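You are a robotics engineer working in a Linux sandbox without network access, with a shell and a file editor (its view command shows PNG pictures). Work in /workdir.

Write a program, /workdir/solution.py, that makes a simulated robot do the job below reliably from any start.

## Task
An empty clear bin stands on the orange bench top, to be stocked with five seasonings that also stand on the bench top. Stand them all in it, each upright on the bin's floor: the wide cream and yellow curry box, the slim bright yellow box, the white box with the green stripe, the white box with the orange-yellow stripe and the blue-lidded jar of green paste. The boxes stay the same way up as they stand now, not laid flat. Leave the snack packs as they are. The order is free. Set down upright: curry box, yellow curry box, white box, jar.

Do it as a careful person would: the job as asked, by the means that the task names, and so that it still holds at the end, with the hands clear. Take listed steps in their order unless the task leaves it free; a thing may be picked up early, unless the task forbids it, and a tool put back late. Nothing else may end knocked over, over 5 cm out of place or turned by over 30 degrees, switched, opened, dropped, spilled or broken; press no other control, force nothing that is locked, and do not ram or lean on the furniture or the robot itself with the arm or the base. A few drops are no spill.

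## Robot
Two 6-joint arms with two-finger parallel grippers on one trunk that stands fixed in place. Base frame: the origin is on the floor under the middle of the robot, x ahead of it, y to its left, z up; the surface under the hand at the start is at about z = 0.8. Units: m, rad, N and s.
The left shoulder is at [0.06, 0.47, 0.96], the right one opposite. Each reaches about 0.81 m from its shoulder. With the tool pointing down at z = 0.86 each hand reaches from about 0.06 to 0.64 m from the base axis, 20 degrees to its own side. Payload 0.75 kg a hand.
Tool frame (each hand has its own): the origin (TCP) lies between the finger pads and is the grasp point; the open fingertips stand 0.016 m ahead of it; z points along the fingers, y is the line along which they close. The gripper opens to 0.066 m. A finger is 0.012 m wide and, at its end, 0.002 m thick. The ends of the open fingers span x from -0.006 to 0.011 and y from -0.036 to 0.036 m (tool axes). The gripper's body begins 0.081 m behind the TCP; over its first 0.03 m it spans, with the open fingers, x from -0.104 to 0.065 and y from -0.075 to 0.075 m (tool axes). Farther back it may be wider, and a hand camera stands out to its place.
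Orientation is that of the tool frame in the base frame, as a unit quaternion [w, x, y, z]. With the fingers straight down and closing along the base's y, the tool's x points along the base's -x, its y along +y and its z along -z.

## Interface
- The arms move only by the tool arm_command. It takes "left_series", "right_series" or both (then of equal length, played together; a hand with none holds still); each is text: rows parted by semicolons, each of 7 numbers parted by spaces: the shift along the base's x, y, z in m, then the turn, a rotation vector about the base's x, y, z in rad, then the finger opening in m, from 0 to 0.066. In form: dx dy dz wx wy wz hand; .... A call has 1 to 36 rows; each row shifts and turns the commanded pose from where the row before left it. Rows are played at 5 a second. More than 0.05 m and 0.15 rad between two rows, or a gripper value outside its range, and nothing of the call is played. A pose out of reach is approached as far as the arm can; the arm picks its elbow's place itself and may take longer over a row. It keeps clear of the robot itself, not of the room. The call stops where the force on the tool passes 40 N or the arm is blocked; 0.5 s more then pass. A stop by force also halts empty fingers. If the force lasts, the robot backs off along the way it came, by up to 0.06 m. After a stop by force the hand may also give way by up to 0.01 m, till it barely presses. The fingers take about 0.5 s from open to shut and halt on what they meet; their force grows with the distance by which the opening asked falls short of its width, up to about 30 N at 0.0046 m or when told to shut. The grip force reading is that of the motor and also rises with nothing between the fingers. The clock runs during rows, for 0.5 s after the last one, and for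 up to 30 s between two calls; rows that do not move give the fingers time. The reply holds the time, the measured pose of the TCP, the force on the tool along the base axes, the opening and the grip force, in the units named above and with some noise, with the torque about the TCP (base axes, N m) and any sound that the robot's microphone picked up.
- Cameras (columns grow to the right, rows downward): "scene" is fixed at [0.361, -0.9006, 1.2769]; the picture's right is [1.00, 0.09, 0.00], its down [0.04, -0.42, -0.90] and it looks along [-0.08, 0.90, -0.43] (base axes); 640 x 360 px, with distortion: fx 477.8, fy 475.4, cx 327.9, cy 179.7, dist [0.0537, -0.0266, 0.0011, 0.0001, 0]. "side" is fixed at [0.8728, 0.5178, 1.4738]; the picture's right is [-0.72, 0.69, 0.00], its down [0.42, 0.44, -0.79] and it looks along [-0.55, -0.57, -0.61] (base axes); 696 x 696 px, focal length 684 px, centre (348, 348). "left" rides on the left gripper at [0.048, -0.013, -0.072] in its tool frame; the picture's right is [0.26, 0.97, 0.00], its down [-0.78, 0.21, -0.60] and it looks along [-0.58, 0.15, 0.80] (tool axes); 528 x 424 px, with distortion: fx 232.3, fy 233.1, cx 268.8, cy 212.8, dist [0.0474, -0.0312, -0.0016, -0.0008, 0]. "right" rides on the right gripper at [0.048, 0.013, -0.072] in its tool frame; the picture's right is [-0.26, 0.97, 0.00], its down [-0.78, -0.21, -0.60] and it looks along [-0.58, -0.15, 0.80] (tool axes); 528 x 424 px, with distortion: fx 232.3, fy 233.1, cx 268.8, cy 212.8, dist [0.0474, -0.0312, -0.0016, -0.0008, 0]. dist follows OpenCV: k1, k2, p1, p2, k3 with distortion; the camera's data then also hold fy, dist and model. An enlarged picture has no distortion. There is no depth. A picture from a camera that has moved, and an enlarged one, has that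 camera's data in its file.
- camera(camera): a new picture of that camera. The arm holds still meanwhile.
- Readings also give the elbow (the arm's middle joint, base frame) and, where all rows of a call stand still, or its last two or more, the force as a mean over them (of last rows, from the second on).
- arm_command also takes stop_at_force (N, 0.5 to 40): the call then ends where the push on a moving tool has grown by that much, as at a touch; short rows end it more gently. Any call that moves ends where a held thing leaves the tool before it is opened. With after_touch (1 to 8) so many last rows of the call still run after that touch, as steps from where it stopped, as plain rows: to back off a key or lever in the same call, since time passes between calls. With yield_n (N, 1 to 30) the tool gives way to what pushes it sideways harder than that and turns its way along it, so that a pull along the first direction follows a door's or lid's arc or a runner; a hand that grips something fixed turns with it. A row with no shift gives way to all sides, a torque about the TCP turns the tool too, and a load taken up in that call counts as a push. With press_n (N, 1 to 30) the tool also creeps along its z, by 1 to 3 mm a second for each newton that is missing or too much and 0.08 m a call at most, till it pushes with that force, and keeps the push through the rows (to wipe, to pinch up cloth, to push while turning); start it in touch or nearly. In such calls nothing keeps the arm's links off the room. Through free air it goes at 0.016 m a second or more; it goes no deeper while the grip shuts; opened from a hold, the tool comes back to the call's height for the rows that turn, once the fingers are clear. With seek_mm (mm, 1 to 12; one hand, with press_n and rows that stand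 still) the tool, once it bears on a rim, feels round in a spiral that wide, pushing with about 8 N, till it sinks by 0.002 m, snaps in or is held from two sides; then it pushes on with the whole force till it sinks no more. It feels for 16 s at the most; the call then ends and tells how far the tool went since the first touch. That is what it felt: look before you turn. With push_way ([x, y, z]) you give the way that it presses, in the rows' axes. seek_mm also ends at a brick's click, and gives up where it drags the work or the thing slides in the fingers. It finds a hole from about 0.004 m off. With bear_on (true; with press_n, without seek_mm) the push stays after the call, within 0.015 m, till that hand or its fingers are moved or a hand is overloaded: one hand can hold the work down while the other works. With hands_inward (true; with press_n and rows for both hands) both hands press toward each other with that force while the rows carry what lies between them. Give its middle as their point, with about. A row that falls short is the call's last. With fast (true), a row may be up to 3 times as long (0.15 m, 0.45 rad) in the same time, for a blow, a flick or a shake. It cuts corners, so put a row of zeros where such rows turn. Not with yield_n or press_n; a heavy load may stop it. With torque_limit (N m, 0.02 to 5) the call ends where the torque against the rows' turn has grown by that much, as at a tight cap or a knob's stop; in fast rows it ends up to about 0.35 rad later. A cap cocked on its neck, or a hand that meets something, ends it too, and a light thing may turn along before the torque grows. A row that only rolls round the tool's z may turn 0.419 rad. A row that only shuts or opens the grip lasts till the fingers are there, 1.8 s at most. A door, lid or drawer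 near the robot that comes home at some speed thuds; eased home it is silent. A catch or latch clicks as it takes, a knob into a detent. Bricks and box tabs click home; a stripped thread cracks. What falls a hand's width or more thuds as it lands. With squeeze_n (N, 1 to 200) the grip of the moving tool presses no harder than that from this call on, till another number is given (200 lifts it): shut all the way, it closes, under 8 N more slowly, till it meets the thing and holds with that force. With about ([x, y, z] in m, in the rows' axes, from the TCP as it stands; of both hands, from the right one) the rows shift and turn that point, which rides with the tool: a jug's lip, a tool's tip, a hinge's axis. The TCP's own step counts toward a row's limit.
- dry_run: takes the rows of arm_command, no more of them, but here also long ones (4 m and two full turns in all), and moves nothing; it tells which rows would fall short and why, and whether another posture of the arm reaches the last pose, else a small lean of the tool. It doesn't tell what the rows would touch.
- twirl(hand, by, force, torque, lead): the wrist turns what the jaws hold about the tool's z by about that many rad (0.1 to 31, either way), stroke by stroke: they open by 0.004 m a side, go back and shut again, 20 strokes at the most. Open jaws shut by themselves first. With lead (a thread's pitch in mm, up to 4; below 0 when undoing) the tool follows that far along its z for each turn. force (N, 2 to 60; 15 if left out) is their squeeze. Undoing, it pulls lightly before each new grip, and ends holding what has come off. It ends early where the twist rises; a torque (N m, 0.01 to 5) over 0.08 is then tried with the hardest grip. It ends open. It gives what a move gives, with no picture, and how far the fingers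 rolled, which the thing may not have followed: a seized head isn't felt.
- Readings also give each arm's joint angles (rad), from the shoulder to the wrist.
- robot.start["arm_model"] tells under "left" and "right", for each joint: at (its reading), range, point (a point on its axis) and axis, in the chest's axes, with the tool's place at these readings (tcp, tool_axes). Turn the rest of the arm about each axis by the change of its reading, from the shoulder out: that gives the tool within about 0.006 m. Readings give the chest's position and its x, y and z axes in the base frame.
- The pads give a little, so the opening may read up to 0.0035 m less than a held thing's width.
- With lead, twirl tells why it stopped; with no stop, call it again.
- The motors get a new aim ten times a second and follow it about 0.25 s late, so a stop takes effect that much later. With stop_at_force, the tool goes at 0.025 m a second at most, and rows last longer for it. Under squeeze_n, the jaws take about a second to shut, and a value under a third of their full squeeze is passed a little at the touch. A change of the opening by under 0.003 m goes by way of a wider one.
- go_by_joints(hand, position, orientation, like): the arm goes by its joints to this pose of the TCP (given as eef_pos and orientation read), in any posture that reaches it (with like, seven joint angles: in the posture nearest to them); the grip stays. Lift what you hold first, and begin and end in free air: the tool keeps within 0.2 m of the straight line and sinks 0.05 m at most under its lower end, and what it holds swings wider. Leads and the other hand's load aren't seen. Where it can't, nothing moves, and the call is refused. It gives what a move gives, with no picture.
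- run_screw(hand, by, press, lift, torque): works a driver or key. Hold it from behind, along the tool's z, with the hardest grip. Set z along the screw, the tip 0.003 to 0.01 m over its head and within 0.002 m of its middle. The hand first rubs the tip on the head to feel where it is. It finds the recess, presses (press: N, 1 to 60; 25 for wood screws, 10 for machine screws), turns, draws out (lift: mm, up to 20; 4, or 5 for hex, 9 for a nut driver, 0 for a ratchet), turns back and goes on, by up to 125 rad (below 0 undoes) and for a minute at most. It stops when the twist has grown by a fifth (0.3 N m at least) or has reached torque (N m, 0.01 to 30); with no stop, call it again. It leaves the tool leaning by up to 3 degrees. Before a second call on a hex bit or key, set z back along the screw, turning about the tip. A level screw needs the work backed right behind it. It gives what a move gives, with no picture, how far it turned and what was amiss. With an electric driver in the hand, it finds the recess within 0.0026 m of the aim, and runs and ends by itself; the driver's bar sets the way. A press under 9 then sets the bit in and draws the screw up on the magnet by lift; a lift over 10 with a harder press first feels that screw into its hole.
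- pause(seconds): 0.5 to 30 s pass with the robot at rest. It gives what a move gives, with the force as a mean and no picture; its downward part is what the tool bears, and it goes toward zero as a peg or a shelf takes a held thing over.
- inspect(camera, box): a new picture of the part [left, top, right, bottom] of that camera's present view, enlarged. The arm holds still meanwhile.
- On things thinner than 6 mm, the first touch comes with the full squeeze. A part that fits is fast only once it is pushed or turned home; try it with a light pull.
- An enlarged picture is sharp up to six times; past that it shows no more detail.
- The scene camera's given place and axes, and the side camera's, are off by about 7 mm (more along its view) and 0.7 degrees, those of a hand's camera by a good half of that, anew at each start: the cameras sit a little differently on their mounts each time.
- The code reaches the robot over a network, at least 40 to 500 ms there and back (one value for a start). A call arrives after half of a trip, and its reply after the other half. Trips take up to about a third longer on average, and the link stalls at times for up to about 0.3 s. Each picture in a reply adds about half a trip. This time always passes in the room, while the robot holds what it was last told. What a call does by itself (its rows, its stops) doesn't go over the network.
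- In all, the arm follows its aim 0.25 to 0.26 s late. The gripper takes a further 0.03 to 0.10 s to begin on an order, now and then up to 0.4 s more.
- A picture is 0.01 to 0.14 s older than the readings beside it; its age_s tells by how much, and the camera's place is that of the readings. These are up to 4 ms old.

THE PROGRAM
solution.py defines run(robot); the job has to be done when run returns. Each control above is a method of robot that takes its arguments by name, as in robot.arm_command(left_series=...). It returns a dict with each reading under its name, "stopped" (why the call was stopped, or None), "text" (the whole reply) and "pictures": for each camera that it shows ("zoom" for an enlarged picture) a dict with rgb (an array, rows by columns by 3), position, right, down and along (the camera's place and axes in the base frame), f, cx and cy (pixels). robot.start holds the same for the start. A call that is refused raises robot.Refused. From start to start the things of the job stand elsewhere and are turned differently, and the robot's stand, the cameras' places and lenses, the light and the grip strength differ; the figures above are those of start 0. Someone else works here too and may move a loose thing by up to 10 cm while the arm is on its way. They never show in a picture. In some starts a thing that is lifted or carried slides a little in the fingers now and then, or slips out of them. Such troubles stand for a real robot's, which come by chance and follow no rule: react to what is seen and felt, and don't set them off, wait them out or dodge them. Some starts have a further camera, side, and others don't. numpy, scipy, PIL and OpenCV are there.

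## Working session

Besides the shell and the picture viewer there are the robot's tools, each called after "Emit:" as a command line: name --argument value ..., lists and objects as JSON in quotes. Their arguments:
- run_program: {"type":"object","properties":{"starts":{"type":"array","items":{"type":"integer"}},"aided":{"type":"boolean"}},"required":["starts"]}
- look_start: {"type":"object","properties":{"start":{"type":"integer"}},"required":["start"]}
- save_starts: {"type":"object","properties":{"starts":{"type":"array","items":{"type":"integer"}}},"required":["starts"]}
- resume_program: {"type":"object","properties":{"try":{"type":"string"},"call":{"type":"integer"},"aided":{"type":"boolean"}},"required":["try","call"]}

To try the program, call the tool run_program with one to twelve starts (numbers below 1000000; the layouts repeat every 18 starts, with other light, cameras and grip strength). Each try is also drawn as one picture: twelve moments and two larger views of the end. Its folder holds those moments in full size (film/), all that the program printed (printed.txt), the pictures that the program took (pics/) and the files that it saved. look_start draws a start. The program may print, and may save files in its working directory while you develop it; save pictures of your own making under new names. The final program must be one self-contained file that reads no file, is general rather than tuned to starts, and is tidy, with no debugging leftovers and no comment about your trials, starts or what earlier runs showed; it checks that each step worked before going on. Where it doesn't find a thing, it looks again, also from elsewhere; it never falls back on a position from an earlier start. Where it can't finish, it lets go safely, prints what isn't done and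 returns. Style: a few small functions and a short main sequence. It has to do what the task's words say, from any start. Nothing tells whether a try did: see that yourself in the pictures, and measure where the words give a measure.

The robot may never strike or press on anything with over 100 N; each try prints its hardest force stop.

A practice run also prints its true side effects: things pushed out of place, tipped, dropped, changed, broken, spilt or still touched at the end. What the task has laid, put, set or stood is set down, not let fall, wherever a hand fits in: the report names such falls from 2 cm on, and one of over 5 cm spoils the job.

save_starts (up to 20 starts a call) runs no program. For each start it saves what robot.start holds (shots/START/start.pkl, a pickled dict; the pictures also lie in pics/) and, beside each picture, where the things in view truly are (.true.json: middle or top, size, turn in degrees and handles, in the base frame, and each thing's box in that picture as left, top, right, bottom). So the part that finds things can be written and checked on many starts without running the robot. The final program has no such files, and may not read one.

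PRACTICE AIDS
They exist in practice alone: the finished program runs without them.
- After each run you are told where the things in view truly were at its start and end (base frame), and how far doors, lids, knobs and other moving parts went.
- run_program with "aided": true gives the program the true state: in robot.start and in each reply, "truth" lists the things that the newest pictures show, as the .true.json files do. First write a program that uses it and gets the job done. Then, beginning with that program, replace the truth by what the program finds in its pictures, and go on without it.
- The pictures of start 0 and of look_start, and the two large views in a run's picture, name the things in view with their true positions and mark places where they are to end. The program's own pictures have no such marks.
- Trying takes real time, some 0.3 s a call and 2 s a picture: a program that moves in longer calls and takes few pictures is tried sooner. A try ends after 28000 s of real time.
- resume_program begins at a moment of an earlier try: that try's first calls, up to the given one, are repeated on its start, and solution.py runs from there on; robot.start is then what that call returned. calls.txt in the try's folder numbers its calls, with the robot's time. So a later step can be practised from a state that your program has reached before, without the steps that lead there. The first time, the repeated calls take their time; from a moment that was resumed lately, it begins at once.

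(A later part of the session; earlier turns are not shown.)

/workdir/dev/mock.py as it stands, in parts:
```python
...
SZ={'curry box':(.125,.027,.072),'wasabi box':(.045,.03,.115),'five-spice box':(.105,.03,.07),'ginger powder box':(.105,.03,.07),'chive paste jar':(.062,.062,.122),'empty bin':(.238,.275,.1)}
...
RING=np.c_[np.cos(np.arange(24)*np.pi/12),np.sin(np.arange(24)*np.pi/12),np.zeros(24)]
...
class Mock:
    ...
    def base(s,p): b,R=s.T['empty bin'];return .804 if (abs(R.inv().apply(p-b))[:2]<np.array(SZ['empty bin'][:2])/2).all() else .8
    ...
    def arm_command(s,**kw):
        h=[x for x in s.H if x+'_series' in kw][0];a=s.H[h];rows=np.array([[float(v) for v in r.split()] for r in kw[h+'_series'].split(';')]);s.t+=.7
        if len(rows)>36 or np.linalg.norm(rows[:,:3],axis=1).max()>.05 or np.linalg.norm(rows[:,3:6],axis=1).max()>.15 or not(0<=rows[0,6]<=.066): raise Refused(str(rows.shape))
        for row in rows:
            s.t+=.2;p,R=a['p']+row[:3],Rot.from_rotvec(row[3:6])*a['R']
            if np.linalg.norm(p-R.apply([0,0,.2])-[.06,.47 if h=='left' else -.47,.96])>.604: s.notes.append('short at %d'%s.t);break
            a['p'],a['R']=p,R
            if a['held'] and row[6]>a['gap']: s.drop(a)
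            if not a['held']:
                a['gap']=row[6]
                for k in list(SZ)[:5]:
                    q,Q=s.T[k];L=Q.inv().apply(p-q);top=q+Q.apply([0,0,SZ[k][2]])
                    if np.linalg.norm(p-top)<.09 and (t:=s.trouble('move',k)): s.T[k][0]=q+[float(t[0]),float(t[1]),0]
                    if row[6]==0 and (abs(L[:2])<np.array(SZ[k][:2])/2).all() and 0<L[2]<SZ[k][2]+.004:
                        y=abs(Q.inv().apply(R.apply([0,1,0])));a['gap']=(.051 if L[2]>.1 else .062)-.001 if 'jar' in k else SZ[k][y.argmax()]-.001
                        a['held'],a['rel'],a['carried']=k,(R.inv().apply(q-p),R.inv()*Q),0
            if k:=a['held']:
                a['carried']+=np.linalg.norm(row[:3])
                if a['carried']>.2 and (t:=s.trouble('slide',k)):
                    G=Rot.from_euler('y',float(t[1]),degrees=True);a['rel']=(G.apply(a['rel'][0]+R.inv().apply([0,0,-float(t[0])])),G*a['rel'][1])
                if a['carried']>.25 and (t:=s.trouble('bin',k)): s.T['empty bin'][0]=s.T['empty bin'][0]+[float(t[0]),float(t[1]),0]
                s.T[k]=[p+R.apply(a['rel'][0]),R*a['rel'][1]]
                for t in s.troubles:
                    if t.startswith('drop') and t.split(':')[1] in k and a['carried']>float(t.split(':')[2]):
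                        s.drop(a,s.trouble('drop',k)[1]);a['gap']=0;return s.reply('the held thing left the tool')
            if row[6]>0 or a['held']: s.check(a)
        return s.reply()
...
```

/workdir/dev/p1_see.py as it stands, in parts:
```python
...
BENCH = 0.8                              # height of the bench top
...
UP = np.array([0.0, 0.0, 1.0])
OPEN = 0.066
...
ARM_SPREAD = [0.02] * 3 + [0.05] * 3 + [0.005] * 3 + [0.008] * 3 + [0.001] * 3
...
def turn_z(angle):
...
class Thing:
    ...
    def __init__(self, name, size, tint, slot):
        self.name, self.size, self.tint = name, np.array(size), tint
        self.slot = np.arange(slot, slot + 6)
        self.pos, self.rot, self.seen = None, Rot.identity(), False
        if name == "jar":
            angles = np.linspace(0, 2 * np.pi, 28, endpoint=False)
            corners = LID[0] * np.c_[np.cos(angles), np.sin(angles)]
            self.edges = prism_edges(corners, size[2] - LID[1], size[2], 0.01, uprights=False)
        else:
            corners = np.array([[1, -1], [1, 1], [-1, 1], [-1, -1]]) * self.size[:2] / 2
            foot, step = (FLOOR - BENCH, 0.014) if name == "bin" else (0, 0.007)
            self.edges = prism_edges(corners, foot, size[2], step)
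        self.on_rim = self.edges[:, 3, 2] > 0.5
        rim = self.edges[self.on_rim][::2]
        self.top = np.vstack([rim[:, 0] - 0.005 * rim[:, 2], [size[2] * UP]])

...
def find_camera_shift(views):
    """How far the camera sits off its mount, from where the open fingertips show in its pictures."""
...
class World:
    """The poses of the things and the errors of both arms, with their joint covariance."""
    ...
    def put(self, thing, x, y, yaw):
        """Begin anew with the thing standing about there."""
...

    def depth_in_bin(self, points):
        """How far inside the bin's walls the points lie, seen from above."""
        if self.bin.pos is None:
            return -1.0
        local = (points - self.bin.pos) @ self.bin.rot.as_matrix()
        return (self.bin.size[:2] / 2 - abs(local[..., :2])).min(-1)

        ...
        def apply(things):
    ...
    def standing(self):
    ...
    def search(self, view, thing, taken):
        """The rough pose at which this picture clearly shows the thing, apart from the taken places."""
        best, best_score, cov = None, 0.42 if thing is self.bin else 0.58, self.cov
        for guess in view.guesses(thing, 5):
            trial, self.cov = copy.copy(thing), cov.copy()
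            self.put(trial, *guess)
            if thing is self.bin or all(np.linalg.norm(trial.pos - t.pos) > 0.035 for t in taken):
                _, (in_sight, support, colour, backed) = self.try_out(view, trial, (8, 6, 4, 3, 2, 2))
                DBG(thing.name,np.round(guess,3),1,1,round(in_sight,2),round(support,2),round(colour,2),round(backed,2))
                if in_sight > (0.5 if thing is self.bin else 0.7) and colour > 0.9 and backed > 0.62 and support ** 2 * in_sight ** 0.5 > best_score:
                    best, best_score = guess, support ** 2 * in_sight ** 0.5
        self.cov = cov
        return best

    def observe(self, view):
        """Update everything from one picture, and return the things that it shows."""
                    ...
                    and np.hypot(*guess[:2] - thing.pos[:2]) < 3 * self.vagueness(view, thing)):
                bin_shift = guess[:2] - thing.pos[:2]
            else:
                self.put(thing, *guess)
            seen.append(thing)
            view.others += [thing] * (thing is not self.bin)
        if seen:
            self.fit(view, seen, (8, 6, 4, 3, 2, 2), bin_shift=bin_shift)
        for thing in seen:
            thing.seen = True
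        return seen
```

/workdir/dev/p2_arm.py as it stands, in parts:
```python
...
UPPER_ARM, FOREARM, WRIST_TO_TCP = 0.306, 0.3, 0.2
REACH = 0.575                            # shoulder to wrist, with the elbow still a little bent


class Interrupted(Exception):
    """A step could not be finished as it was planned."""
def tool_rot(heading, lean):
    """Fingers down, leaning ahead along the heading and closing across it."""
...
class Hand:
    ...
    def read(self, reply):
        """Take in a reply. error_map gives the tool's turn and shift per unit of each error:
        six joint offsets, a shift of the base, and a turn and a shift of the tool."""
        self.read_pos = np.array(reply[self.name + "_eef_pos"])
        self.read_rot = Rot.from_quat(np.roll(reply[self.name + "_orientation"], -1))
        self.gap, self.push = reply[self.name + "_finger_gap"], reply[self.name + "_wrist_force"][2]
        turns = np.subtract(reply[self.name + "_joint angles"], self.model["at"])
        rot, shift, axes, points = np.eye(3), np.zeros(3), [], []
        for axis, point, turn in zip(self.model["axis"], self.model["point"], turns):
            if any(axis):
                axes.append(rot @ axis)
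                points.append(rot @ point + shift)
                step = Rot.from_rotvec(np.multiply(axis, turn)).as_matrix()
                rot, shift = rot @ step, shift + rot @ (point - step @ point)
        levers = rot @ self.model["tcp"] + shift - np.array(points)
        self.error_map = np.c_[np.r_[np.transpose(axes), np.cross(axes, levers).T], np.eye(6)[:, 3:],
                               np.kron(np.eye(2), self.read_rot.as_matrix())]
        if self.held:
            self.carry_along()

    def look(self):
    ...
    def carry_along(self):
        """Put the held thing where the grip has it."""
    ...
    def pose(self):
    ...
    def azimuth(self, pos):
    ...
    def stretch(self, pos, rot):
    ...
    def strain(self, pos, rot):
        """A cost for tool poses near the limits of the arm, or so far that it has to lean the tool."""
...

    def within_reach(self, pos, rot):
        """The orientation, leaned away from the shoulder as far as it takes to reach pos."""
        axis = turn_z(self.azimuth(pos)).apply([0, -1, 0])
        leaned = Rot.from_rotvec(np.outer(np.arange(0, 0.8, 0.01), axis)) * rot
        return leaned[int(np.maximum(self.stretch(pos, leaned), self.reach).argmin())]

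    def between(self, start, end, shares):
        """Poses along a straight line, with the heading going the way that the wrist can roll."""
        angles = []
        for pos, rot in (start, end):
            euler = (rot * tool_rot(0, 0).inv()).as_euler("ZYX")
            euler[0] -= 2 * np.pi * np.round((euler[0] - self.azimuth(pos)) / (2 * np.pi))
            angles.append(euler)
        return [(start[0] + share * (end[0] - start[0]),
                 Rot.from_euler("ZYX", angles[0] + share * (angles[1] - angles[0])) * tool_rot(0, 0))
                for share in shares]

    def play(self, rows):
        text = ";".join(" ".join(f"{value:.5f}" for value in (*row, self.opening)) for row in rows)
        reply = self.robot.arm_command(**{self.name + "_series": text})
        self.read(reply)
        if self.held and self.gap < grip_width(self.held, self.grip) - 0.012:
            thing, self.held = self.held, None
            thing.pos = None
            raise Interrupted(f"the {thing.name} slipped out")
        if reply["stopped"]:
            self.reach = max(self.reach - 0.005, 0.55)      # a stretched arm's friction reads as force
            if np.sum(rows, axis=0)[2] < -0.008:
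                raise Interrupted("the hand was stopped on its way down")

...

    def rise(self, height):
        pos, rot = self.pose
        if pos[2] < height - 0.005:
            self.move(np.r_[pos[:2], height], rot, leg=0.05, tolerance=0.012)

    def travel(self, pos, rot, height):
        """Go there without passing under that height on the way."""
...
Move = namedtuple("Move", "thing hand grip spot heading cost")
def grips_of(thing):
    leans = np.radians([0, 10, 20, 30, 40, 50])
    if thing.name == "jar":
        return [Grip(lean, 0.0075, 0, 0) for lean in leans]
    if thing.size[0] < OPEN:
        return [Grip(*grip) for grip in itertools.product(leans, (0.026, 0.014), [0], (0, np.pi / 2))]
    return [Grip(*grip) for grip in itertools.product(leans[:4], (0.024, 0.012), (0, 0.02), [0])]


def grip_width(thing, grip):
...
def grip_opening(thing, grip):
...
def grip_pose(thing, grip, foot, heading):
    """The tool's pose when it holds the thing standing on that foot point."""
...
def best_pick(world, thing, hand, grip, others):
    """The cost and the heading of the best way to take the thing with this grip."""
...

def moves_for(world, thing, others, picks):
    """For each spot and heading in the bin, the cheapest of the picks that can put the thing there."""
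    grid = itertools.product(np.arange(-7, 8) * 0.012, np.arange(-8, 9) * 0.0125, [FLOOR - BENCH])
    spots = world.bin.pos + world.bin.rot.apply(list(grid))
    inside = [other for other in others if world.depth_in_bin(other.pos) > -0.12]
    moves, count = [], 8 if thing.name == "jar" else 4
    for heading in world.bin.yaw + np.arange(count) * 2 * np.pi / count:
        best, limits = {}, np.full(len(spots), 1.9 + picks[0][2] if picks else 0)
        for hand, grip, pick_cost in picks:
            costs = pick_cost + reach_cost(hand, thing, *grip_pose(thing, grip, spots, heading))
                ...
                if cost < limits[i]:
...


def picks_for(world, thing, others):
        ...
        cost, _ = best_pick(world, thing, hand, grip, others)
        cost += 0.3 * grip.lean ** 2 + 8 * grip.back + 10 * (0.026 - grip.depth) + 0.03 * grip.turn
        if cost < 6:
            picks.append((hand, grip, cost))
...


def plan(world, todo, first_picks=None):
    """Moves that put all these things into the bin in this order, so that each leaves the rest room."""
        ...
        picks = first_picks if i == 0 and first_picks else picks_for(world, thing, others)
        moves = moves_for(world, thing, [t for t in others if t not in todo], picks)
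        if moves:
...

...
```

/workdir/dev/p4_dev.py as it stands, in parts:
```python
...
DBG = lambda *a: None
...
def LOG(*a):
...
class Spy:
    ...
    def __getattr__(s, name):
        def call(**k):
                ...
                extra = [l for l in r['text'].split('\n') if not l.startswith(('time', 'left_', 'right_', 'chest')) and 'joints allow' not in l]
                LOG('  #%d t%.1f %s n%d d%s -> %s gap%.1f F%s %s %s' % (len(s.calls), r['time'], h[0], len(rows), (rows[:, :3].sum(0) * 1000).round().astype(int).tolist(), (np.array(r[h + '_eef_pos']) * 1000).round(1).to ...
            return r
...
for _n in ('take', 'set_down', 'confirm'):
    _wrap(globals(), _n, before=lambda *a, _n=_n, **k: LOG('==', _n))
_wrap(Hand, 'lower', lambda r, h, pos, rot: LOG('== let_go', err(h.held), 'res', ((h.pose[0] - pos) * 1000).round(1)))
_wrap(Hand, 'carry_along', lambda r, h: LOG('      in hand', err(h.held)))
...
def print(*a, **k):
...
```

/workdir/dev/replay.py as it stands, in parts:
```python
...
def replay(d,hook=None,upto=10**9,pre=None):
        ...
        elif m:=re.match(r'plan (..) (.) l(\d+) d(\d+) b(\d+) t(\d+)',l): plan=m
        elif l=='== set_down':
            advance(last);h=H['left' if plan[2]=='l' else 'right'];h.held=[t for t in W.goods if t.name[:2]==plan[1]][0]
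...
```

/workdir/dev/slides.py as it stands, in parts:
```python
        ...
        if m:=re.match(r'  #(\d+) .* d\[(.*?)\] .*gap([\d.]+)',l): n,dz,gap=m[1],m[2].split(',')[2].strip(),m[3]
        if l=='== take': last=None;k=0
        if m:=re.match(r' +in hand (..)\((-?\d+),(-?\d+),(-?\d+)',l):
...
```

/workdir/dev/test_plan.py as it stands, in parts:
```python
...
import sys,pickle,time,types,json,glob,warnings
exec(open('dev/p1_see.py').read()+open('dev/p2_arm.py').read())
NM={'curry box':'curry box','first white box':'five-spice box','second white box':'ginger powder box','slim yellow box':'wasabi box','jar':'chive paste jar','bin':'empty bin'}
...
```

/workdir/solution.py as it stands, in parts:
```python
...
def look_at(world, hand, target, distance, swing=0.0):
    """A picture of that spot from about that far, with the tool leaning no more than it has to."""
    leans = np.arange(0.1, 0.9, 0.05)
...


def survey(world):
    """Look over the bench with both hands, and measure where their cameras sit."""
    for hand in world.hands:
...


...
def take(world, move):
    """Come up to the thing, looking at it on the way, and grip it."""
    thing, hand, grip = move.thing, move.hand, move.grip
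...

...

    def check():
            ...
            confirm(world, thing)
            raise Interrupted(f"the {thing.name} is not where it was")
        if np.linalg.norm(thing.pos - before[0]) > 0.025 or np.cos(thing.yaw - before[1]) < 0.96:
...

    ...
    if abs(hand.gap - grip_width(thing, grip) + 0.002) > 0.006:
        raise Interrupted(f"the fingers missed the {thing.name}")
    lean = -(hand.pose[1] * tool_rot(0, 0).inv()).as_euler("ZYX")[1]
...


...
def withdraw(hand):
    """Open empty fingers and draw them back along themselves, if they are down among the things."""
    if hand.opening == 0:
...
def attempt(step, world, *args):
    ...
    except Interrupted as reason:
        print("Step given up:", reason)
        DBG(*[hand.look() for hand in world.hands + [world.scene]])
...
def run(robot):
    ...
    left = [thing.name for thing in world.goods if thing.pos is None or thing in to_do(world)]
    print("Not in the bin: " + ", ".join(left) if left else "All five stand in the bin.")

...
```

```bash
cd /workdir; python3 - <<'E'
p='dev/p1_see.py';s=open(p).read()
s=s.replace("None, 0.42 if thing is self.bin else 0.58, self.cov","None, 0.34 if thing is self.bin else 0.68, self.cov").replace("backed > 0.62","backed > 0.65")
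s=s.replace('''        self.pos, self.rot, self.seen = None, Rot.identity(), False
''','''        self.pos, self.rot = None, Rot.identity()
        self.seen_by = set()                 # the hands that have seen it since it may have moved
        self.tried = []                      # the grips with which it was approached
        self.fallen = self.sought = False    # slipped from a hand; searched for everywhere
''')
s=s.replace('''        for thing in seen:
            thing.seen = True
''','''        for thing in seen:
            thing.seen_by.add(view.hand)
''')
s=s.replace('''    def depth_in_bin(self, points):''','''    def stocked(self, thing):
        """Whether the thing was set down in the bin, and stands there as far as is known."""
        return thing.pos is not None and not thing.fallen and self.depth_in_bin(thing.pos) > 0

    def doubt(self):
        """After a mishap: trust the arms' errors less, and ask for a new look at everything."""
        for hand in self.hands:
            self.cov[hand.slot, hand.slot] += 0.05 * np.square(ARM_SPREAD)
        for thing in self.standing():
            thing.seen_by.clear()
            if not self.stocked(thing):
                self.put(thing, *thing.pos[:2], thing.yaw)

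    def depth_in_bin(self, points):''')
open(p,'w').write(s)

p='dev/p2_arm.py';s=open(p).read()
a=s.index("    def within_reach");b=s.index("    def between")
s=s[:a]+'''    def within_reach(self, pos, rot):
        """The pose, leaned away from the shoulder as far as it takes, about a held thing's foot."""
        hang = UP * (self.held.size[2] - self.grip.depth if self.held else 0)
        axis = turn_z(self.azimuth(pos)).apply([0, -1, 0])
        leans = Rot.from_rotvec(np.outer(np.arange(0, 0.8, 0.01), axis))
        spots, rots = pos - hang + leans.apply(hang), leans * rot
        best = int(np.maximum(self.stretch(spots, rots), self.reach).argmin())
        return spots[best], rots[best]

'''+s[b:]
a=s.index("    def play(self, rows)");b=s.index("    def rise(self")
s=s[:a]+'''    def play(self, rows, **options):
        """Play the rows; False if they were stopped."""
        text = ";".join(" ".join(f"{value:.5f}" for value in (*row, self.opening)) for row in rows)
        reply = self.robot.arm_command(**{self.name + "_series": text}, **options)
        self.read(reply)
        if self.held and self.gap < grip_width(self.held, self.grip) - 0.012:
            thing, self.held = self.held, None
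            thing.fallen = True
            raise Interrupted(f"the {thing.name} slipped out")
        if reply["stopped"]:
            self.reach = max(self.reach - 0.005, 0.55)      # a stretched arm's friction reads as force
            if np.sum(rows, axis=0)[2] < -0.008:
                raise Interrupted("the hand was stopped on its way down")
        return not reply["stopped"]

    def set_opening(self, opening):
        self.opening = opening
        self.play(np.zeros((3, 6)))

    def rows_to(self, pos, rot, pace=0.03):
        """Rows that shift and turn the command by what the true pose lacks of this one."""
        now_pos, now_rot = self.pose
        shift, turn = pos - now_pos, (rot * now_rot.inv()).as_rotvec()
        count = 1 + int(max(np.linalg.norm(shift) / pace, np.linalg.norm(turn) / (4 * pace)))
        return [np.r_[shift, turn] / count] * count

    def move(self, pos, rot, leg=0.1, tolerance=0.006, pace=0.03):
        """Go there leg by leg, making up after each for what the soft joints lag or sag."""
        start = self.pose
        turn = sum((b[1] * a[1].inv()).magnitude() for a, b in
                   itertools.pairwise(self.between(start, (pos, rot), (0, 0.5, 1))))
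        count = 1 + int(max(np.linalg.norm(pos - start[0]) / leg, turn / 0.8))
        for way in self.between(start, (pos, rot), np.arange(1, count + 1) / count):
            pos, rot = self.within_reach(*way)
            self.play(self.rows_to(pos, rot, pace))
        for _ in range(6):
            now_pos, now_rot = self.pose
            if max(np.linalg.norm(pos - now_pos), 0.1 * (rot * now_rot.inv()).magnitude()) < tolerance:
                break
            self.play(self.rows_to(pos, rot, pace))

    def lower(self, pos, rot):
        """Creep straight down toward pos till the held thing bears; how far above pos that is."""
        for _ in range(14):
            height = self.pose[0][2]
            aim_pos, aim_rot = self.within_reach(np.r_[pos[:2], max(height - 0.025, pos[2])], rot)
            rows = self.rows_to(np.r_[aim_pos[:2], height], aim_rot, pace=0.003)[:24]
            rows += [np.zeros(6)] * (14 - len(rows))
            if self.play(rows, press_n=PRESS, push_way=[0, 0, -1]) and height - self.pose[0][2] < 0.0025:
                break
        return self.pose[0][2] - pos[2]

'''+s[b:]
s=s.replace('''REACH = 0.575                            # shoulder to wrist, with the elbow still a little bent
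''','''REACH = 0.575                            # shoulder to wrist, with the elbow still a little bent
PRESS = 5                                # N, enough to seat a thing that hangs askew in the fingers
''')
s=s.replace('''        self.gap, self.push = reply[self.name + "_finger_gap"], reply[self.name + "_wrist_force"][2]
''','''        self.gap = reply[self.name + "_finger_gap"]
''')
s=s.replace("(0.026, 0.014), [0]","(0.038, 0.026, 0.014), [0]").replace("(0.024, 0.012), (0, 0.02)","(0.036, 0.024, 0.012), (0, 0.02)")
s=s.replace('''        cost += 0.3 * grip.lean ** 2 + 8 * grip.back + 10 * (0.026 - grip.depth) + 0.03 * grip.turn
''','''        cost += 0.3 * grip.lean ** 2 + 8 * grip.back + 0.03 * grip.turn
        cost += 0 if thing.name == "jar" else 600 * (0.04 - grip.depth) ** 2       # room for it to slide
        cost += 0.25 * sum((old.lean, old.turn) == (grip.lean, grip.turn) for old in thing.tried)
''')
s=s.replace("moves_for(world, thing, [t for t in others if t not in todo], picks)","moves_for(world, thing, others, picks)")
open(p,'w').write(s)
E
cat > dev/p3_job.py <<'E'


# ---------------------------------------------------------------- the job

TRAVEL_HEIGHT = BENCH + 0.19
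SLIDE = 0.042                            # how far a thing may have slid down and still be held
SURVEY = ((0.32, 0.36), (0.52, 0.36), (0.42, 0.06))    # spots for the left hand to look at; mirrored


def park(hand):
    spot = np.array([0.22, 0.42 * hand.side, 1.18])
    if np.linalg.norm(hand.pose[0] - spot) > 0.04:
        hand.travel(spot, tool_rot(0, 0), TRAVEL_HEIGHT)


def make_way(world, hand):
    park(world.hands[hand is world.hands[0]])


def look_at(world, hand, target, distance, swing=0.0):
    """A picture of that spot from about that far, with the tool leaning no more than it has to."""
    leans = np.arange(0.1, 0.9, 0.05)
    rots = turn_z(hand.azimuth(target) + swing) * Rot.from_euler("y", (np.pi - leans)[:, None])
    spots = target - rots.apply([0.03 - 0.25 * distance, 0, distance])
    best = int((hand.strain(spots, rots) + 0.2 * leans).argmin())
    make_way(world, hand)
    hand.travel(spots[best], rots[best], TRAVEL_HEIGHT)
    return hand.look()


def survey(world):
    """Look over the bench with both hands, and measure where their cameras sit."""
    for hand in world.hands:
        views = [hand.look()] + [look_at(world, hand, np.array([x, y * hand.side, BENCH]), 0.4) for x, y in SURVEY]
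        shift = find_camera_shift(views)
        if shift is not None:
            hand.camera_shift = shift
        for view in views[1:]:
            world.observe(view)


def confirm(world, thing, hands):
    """Look at the thing from several sides till a picture shows it standing; else it is lost."""
    hands = sorted(hands, key=lambda hand: np.linalg.norm(thing.pos - hand.shoulder))
    hands = hands[:1] + [hand for hand in hands[1:] if np.linalg.norm(thing.pos - hand.shoulder) < 0.72]
    for hand, swing in itertools.product(hands, (0, 0.8, -0.8)):
        if thing in world.observe(look_at(world, hand, thing.pos, 0.25 + thing.size[1] / 2, swing)):
            return True
    thing.pos, thing.sought = None, False
    return False


def look_over(world):
    """Confirm what may have moved; then look for what is lost, from more and more places."""
    for thing in world.standing():
        if not thing.seen_by:
            confirm(world, thing, world.hands)
    for swing, hand, (x, y) in itertools.product((0.6, -0.6, 0), world.hands, SURVEY):
        if all(thing.pos is not None or thing.sought for thing in world.goods + [world.bin]):
            return
        world.observe(look_at(world, hand, np.array([x, y * hand.side, BENCH]), 0.36, swing))
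    for thing in world.goods + [world.bin]:
        thing.sought = True


def take(world, move):
    """Come up to the thing, looking at it on the way, and grip it."""
    thing, hand, grip = move.thing, move.hand, move.grip
    others = [t for t in world.standing() if t not in (thing, world.bin)]
    turn = best_pick(world, thing, hand, grip, others)[1] - thing.yaw

    def short_of_grip(distance):
        pos, rot = grip_pose(thing, grip, thing.pos, thing.yaw + turn)
        return pos - rot.apply(distance * UP), rot

    def check():
        before = thing.pos, thing.yaw
        if (thing not in world.observe(hand.look()) or np.linalg.norm(thing.pos - before[0]) > 0.025
                or np.cos(thing.yaw - before[1]) < 0.96):
            raise Interrupted(f"the {thing.name} is not where it was")

    thing.tried.append(grip)
    make_way(world, hand)
    hand.opening = grip_opening(thing, grip)
    hand.travel(*short_of_grip(grip.depth + 0.11), TRAVEL_HEIGHT)
    check()
    hand.move(*short_of_grip((grip.depth + 0.03) / np.cos(grip.lean)), leg=0.04, tolerance=0.003)
    check()
    hand.move(*short_of_grip(0), leg=0.025, tolerance=0.002, pace=0.012)
    hand.set_opening(0)
    if abs(hand.gap - grip_width(thing, grip) + 0.002) > 0.006:
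        raise Interrupted(f"the fingers missed the {thing.name}")
    lean = -(hand.pose[1] * tool_rot(0, 0).inv()).as_euler("ZYX")[1]
    hand.held, hand.grip = thing, grip._replace(lean=lean)
    hand.way_back = Move(thing, hand, hand.grip, thing.pos, thing.yaw + turn, 0)
    hand.carry_along()


def set_down(world, move):
    """Carry the held thing over everything to its spot, stand it there and let go of it."""
    thing, hand = move.thing, move.hand
    pos, rot = grip_pose(thing, move.grip, move.spot, move.heading)
    height = pos[2] + max(other.size[2] for other in world.goods if other is not thing) + SLIDE
    hand.travel(np.r_[pos[:2], height], rot, height)
    if hand.lower(pos, rot) > SLIDE and move is not hand.way_back:
        raise Interrupted(f"the {thing.name} did not get down to the floor")
    hand.held, thing.fallen = None, False
    world.put(thing, *thing.pos[:2], thing.yaw)
    hand.set_opening(grip_opening(thing, move.grip))
    withdraw(hand)
    for other in world.standing():
        if np.linalg.norm(other.pos - thing.pos) < 0.2:
            other.seen_by.clear()
    world.observe(hand.look())


def withdraw(hand):
    """Open empty fingers and draw them back along themselves, if they are down among the things."""
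    if hand.opening == 0:
        hand.set_opening(OPEN)
    pos, rot = hand.pose
    if pos[2] < TRAVEL_HEIGHT - 0.04:
        hand.move(pos - rot.apply(0.055 * UP), rot, leg=0.03, pace=0.015)
        hand.move(pos - rot.apply(0.14 * UP), rot)


def free(world, hand):
    """Stand what the hand still holds back where it was, and draw the hand back."""
    if hand.held:
        set_down(world, hand.way_back)
    withdraw(hand)


def stock_next(world):
    """Put one more thing into the bin; False once no more can be done."""
    for hand in world.hands:
        free(world, hand)
    look_over(world)
    if world.bin.pos is None:
        return False
    todo = [t for t in world.goods if t.pos is not None and not world.stocked(t) and len(t.tried) < 5]
    todo.sort(key=lambda thing: world.depth_in_bin(thing.pos) < 0)
    while todo and not (moves := plan(world, todo)):
        todo.pop(0)
    if not todo:
        return False
    hand = moves[0].hand
    if hand in world.bin.seen_by or confirm(world, world.bin, [hand]):
        take(world, moves[0])
        moves = plan(world, todo, [(hand, hand.grip, 0)])
        set_down(world, moves[0] if moves else hand.way_back)
    return True


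def finish(world, hand):
    free(world, hand)
    park(hand)


def attempt(step, world, *args):
    """Run a step. If it is interrupted, say why; the next one begins with a new look."""
    try:
        return step(world, *args)
    except Interrupted as reason:
        print("Step given up:", reason)
        DBG(*[hand.look() for hand in world.hands])
        world.doubt()
        return True


def run(robot):
    world = World(robot)
    attempt(survey, world)
    for _ in range(30):
        if not attempt(stock_next, world):
            break
    for hand in world.hands:
        attempt(finish, world, hand)
    left = [thing.name for thing in world.goods if not world.stocked(thing)]
    print("Not set down in the bin: " + ", ".join(left) if left else "All five stand in the bin.")
E
python3 - <<'E'
p='/workdir/dev/mock.py';s=open(p).read()
s=s.replace("""            s.t+=.2;p,R=a['p']+row[:3],Rot.from_rotvec(row[3:6])*a['R']
""","""            s.t+=.2;p,R=a['p']+row[:3],Rot.from_rotvec(row[3:6])*a['R']
            if kw.get('press_n') and (k:=a['held']):
                foot=p+R.apply(a['rel'][0]);P=foot+(R*a['rel'][1]).apply(np.r_[RING*.031] if 'jar' in k else np.array([[x,y,0] for x in np.linspace(-.5,.5,9) for y in(-.5,0,.5)])*SZ[k]);g=s.base(foot)
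                for j,(q,Q) in s.T.items():
                    L=abs(Q.inv().apply(P-q)[:,:2])-np.array(SZ[j][:2])/2
                    if j!=k and ((abs(L.max(1))<.003).any() or (L.max(1)>0).any() and (L.max(1)<0).any() if 'bin' in j else (np.linalg.norm((P-q)[:,:2],axis=1)<.031).any() if 'jar' in j else (L.max(1)<0).any()) and foot[2]>q[2]+SZ[j][2]-.004: g=max(g,q[2]+SZ[j][2])
                p[2]-=min(.0032,foot[2]-g)
""")
open(p,'w').write(s)
p='/workdir/dev/p4_dev.py';s=open(p).read()
s=s.replace("""'res', ((h.pose[0] - pos) * 1000).round(1)))""","""'res', ((h.pose[0] - pos) * 1000).round(1)))""")
s=s.replace("LOG('==', _n))","LOG('==', _n, getattr(a[1], 'name', '')[:2]))")
s=s.replace("'  #%d t%.1f %s n%d d%s","'  #%d t%.1f %s n%d d%s")
open(p,'w').write(s)
p='/workdir/dev/replay.py';s=open(p).read()
s=s.replace("elif l=='== set_down':","elif l.strip()=='== set_down' and not any(h.held for h in W.hands):")
s=s.replace("l(\\d+) d(\\d+) b(\\d+) t(\\d+)","l(-?\\d+) d(\\d+) b(\\d+) t(\\d+)")
s=s.replace("        elif m:=re.match(r'see #(\\d+)',l):","        if l.startswith('PRINT Step given up') and not d.startswith('008'): W.doubt()\n        if m:=re.match(r'see #(\\d+)',l):")
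open(p,'w').write(s)
p='/workdir/dev/slides.py';s=open(p).read()
s=s.replace("if l=='== take'","if l.strip()=='== take'").replace("(l\\d+ d","(l-?\\d+ d")
open(p,'w').write(s)
E
dev/build.sh; (python3 dev/test_plan.py 0 1 2 3 4 5 6 7 8 > /tmp/a.txt &  python3 dev/test_plan.py 9 10 11 12 13 14 15 16 17 > /tmp/b.txt; wait); cat /tmp/a.txt /tmp/b.txt
```

```text
1043 solution.py
0 13s cu l l20 d36 b0 c0.53 rm14 r557|fi r l0 d36 b0 c0.06 rm18 r510|se r l10 d36 b0 c0.17 rm15 r534|sl l l20 d38 b0 c0.37 rm13 r553|ja l l50 d7 b0 c0.60 rm12 r552
1 15s cu l l20 d24 b20 c0.64 rm17 r545|fi r l0 d36 b0 c0.13 rm15 r525|se r l0 d36 b0 c0.06 rm18 r487|sl l l30 d38 b0 c0.28 rm22 r549|ja l l0 d7 b0 c0.01 rm23 r525
2 16s cu l l20 d36 b0 c0.07 rm22 r538|fi r l0 d36 b0 c0.07 rm18 r456|se r l0 d36 b0 c0.16 rm15 r516|sl l l20 d26 b0 c0.22 rm21 r504|ja l l0 d7 b0 c0.16 rm14 r508
3 13s cu r l30 d36 b20 c0.53 rm22 r396|fi r l0 d36 b0 c0.07 rm18 r352|se r l0 d36 b0 c0.20 rm15 r420|sl l l40 d14 b0 c0.75 rm17 r552|ja l l30 d7 b0 c0.37 rm12 r527
4 14s cu l l10 d36 b0 c0.18 rm14 r544|fi r l0 d36 b0 c0.31 rm15 r536|se r l0 d36 b0 c0.15 rm15 r487|sl l l0 d38 b0 c0.31 rm12 r529|ja l l30 d7 b0 c0.14 rm19 r538
5 12s cu l l10 d24 b0 c0.77 rm12 r565|fi r l10 d36 b0 c0.12 rm19 r544|se r l0 d24 b20 c0.86 rm8 r479|sl l l30 d26 b0 c0.37 rm14 r543|ja l l40 d7 b0 c0.36 rm15 r547
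6 11s cu l l20 d12 b0 c1.35 rm9 r564|fi r l0 d36 b0 c0.06 rm21 r523|se r l10 d36 b0 c0.20 rm17 r556|sl l l30 d26 b0 c0.80 rm10 r556|ja l l50 d7 b0 c0.94 rm13 r565
7 16s cu l l0 d36 b0 c0.05 rm20 r547|fi r l0 d36 b0 c0.20 rm15 r544|se r l0 d36 b0 c0.08 rm17 r504|sl l l30 d38 b0 c0.14 rm21 r517|ja l l0 d7 b0 c0.01 rm21 r496
8 12s cu l l30 d36 b0 c0.29 rm24 r563|fi r l0 d36 b0 c0.75 rm6 r405|se r l0 d24 b20 c0.46 rm14 r469|sl l l30 d26 b0 c0.55 rm12 r542|ja l l20 d7 b0 c0.22 rm14 r516
9 15s cu l l0 d36 b0 c0.04 rm20 r544|fi r l0 d36 b0 c0.14 rm15 r522|se r l0 d24 b20 c0.52 rm15 r554|sl l l0 d26 b0 c0.34 rm15 r504|ja l l30 d7 b0 c0.25 rm14 r523
10 15s cu l l10 d24 b0 c0.24 rm20 r513|fi r l0 d36 b0 c0.03 rm21 r511|se r l20 d24 b0 c0.37 rm15 r553|sl l l0 d38 b0 c0.21 rm16 r512|ja l l40 d7 b0 c0.28 rm15 r529
11 12s cu l l10 d36 b0 c0.75 rm7 r551|fi r l0 d36 b0 c0.07 rm18 r534|se r l20 d36 b0 c0.26 rm15 r559|sl l l20 d26 b0 c0.71 rm11 r557|ja l l40 d7 b0 c0.21 rm18 r540
12 14s cu l l10 d36 b0 c0.31 rm12 r546|fi r l0 d36 b0 c0.05 rm18 r512|se r l10 d36 b0 c0.22 rm15 r555|sl l l10 d38 b0 c0.59 rm9 r504|ja l l40 d7 b0 c0.38 rm14 r536
13 18s cu l l20 d36 b0 c0.29 rm22 r550|fi r l0 d36 b0 c0.06 rm18 r482|se r l10 d36 b0 c0.16 rm15 r531|sl l l30 d38 b0 c0.32 rm14 r531|ja l l20 d7 b0 c0.20 rm14 r518
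14 13s cu l l0 d36 b20 c0.20 rm20 r543|fi r l30 d36 b0 c0.37 rm15 r561|se r l0 d36 b20 c3.11 rm3 r542|sl l l0 d38 b0 c0.35 rm11 r519|ja l l30 d7 b0 c0.37 rm12 r529
15 13s cu l l10 d24 b0 c0.21 rm20 r542|fi r l0 d36 b0 c0.27 rm18 r534|se r l0 d36 b0 c0.75 rm6 r460|sl l l0 d38 b0 c0.26 rm16 r551|ja l l20 d7 b0 c0.05 rm23 r531
16 9s cu l l20 d12 b20 c1.46 rm7 r554|fi r l0 d36 b0 c0.08 rm18 r547|se r l20 d24 b0 c0.59 rm15 r556|sl l l40 d26 b0 c0.71 rm11 r548|ja l l50 d7 b0 c1.51 rm7 r570
17 12s cu l l20 d36 b0 c0.10 rm26 r554|fi r l0 d36 b0 c0.07 rm18 r509|se r l10 d36 b0 c0.41 rm10 r548|sl l l0 d38 b0 c0.07 rm19 r542|ja l l30 d7 b0 c0.29 rm13 r521
```

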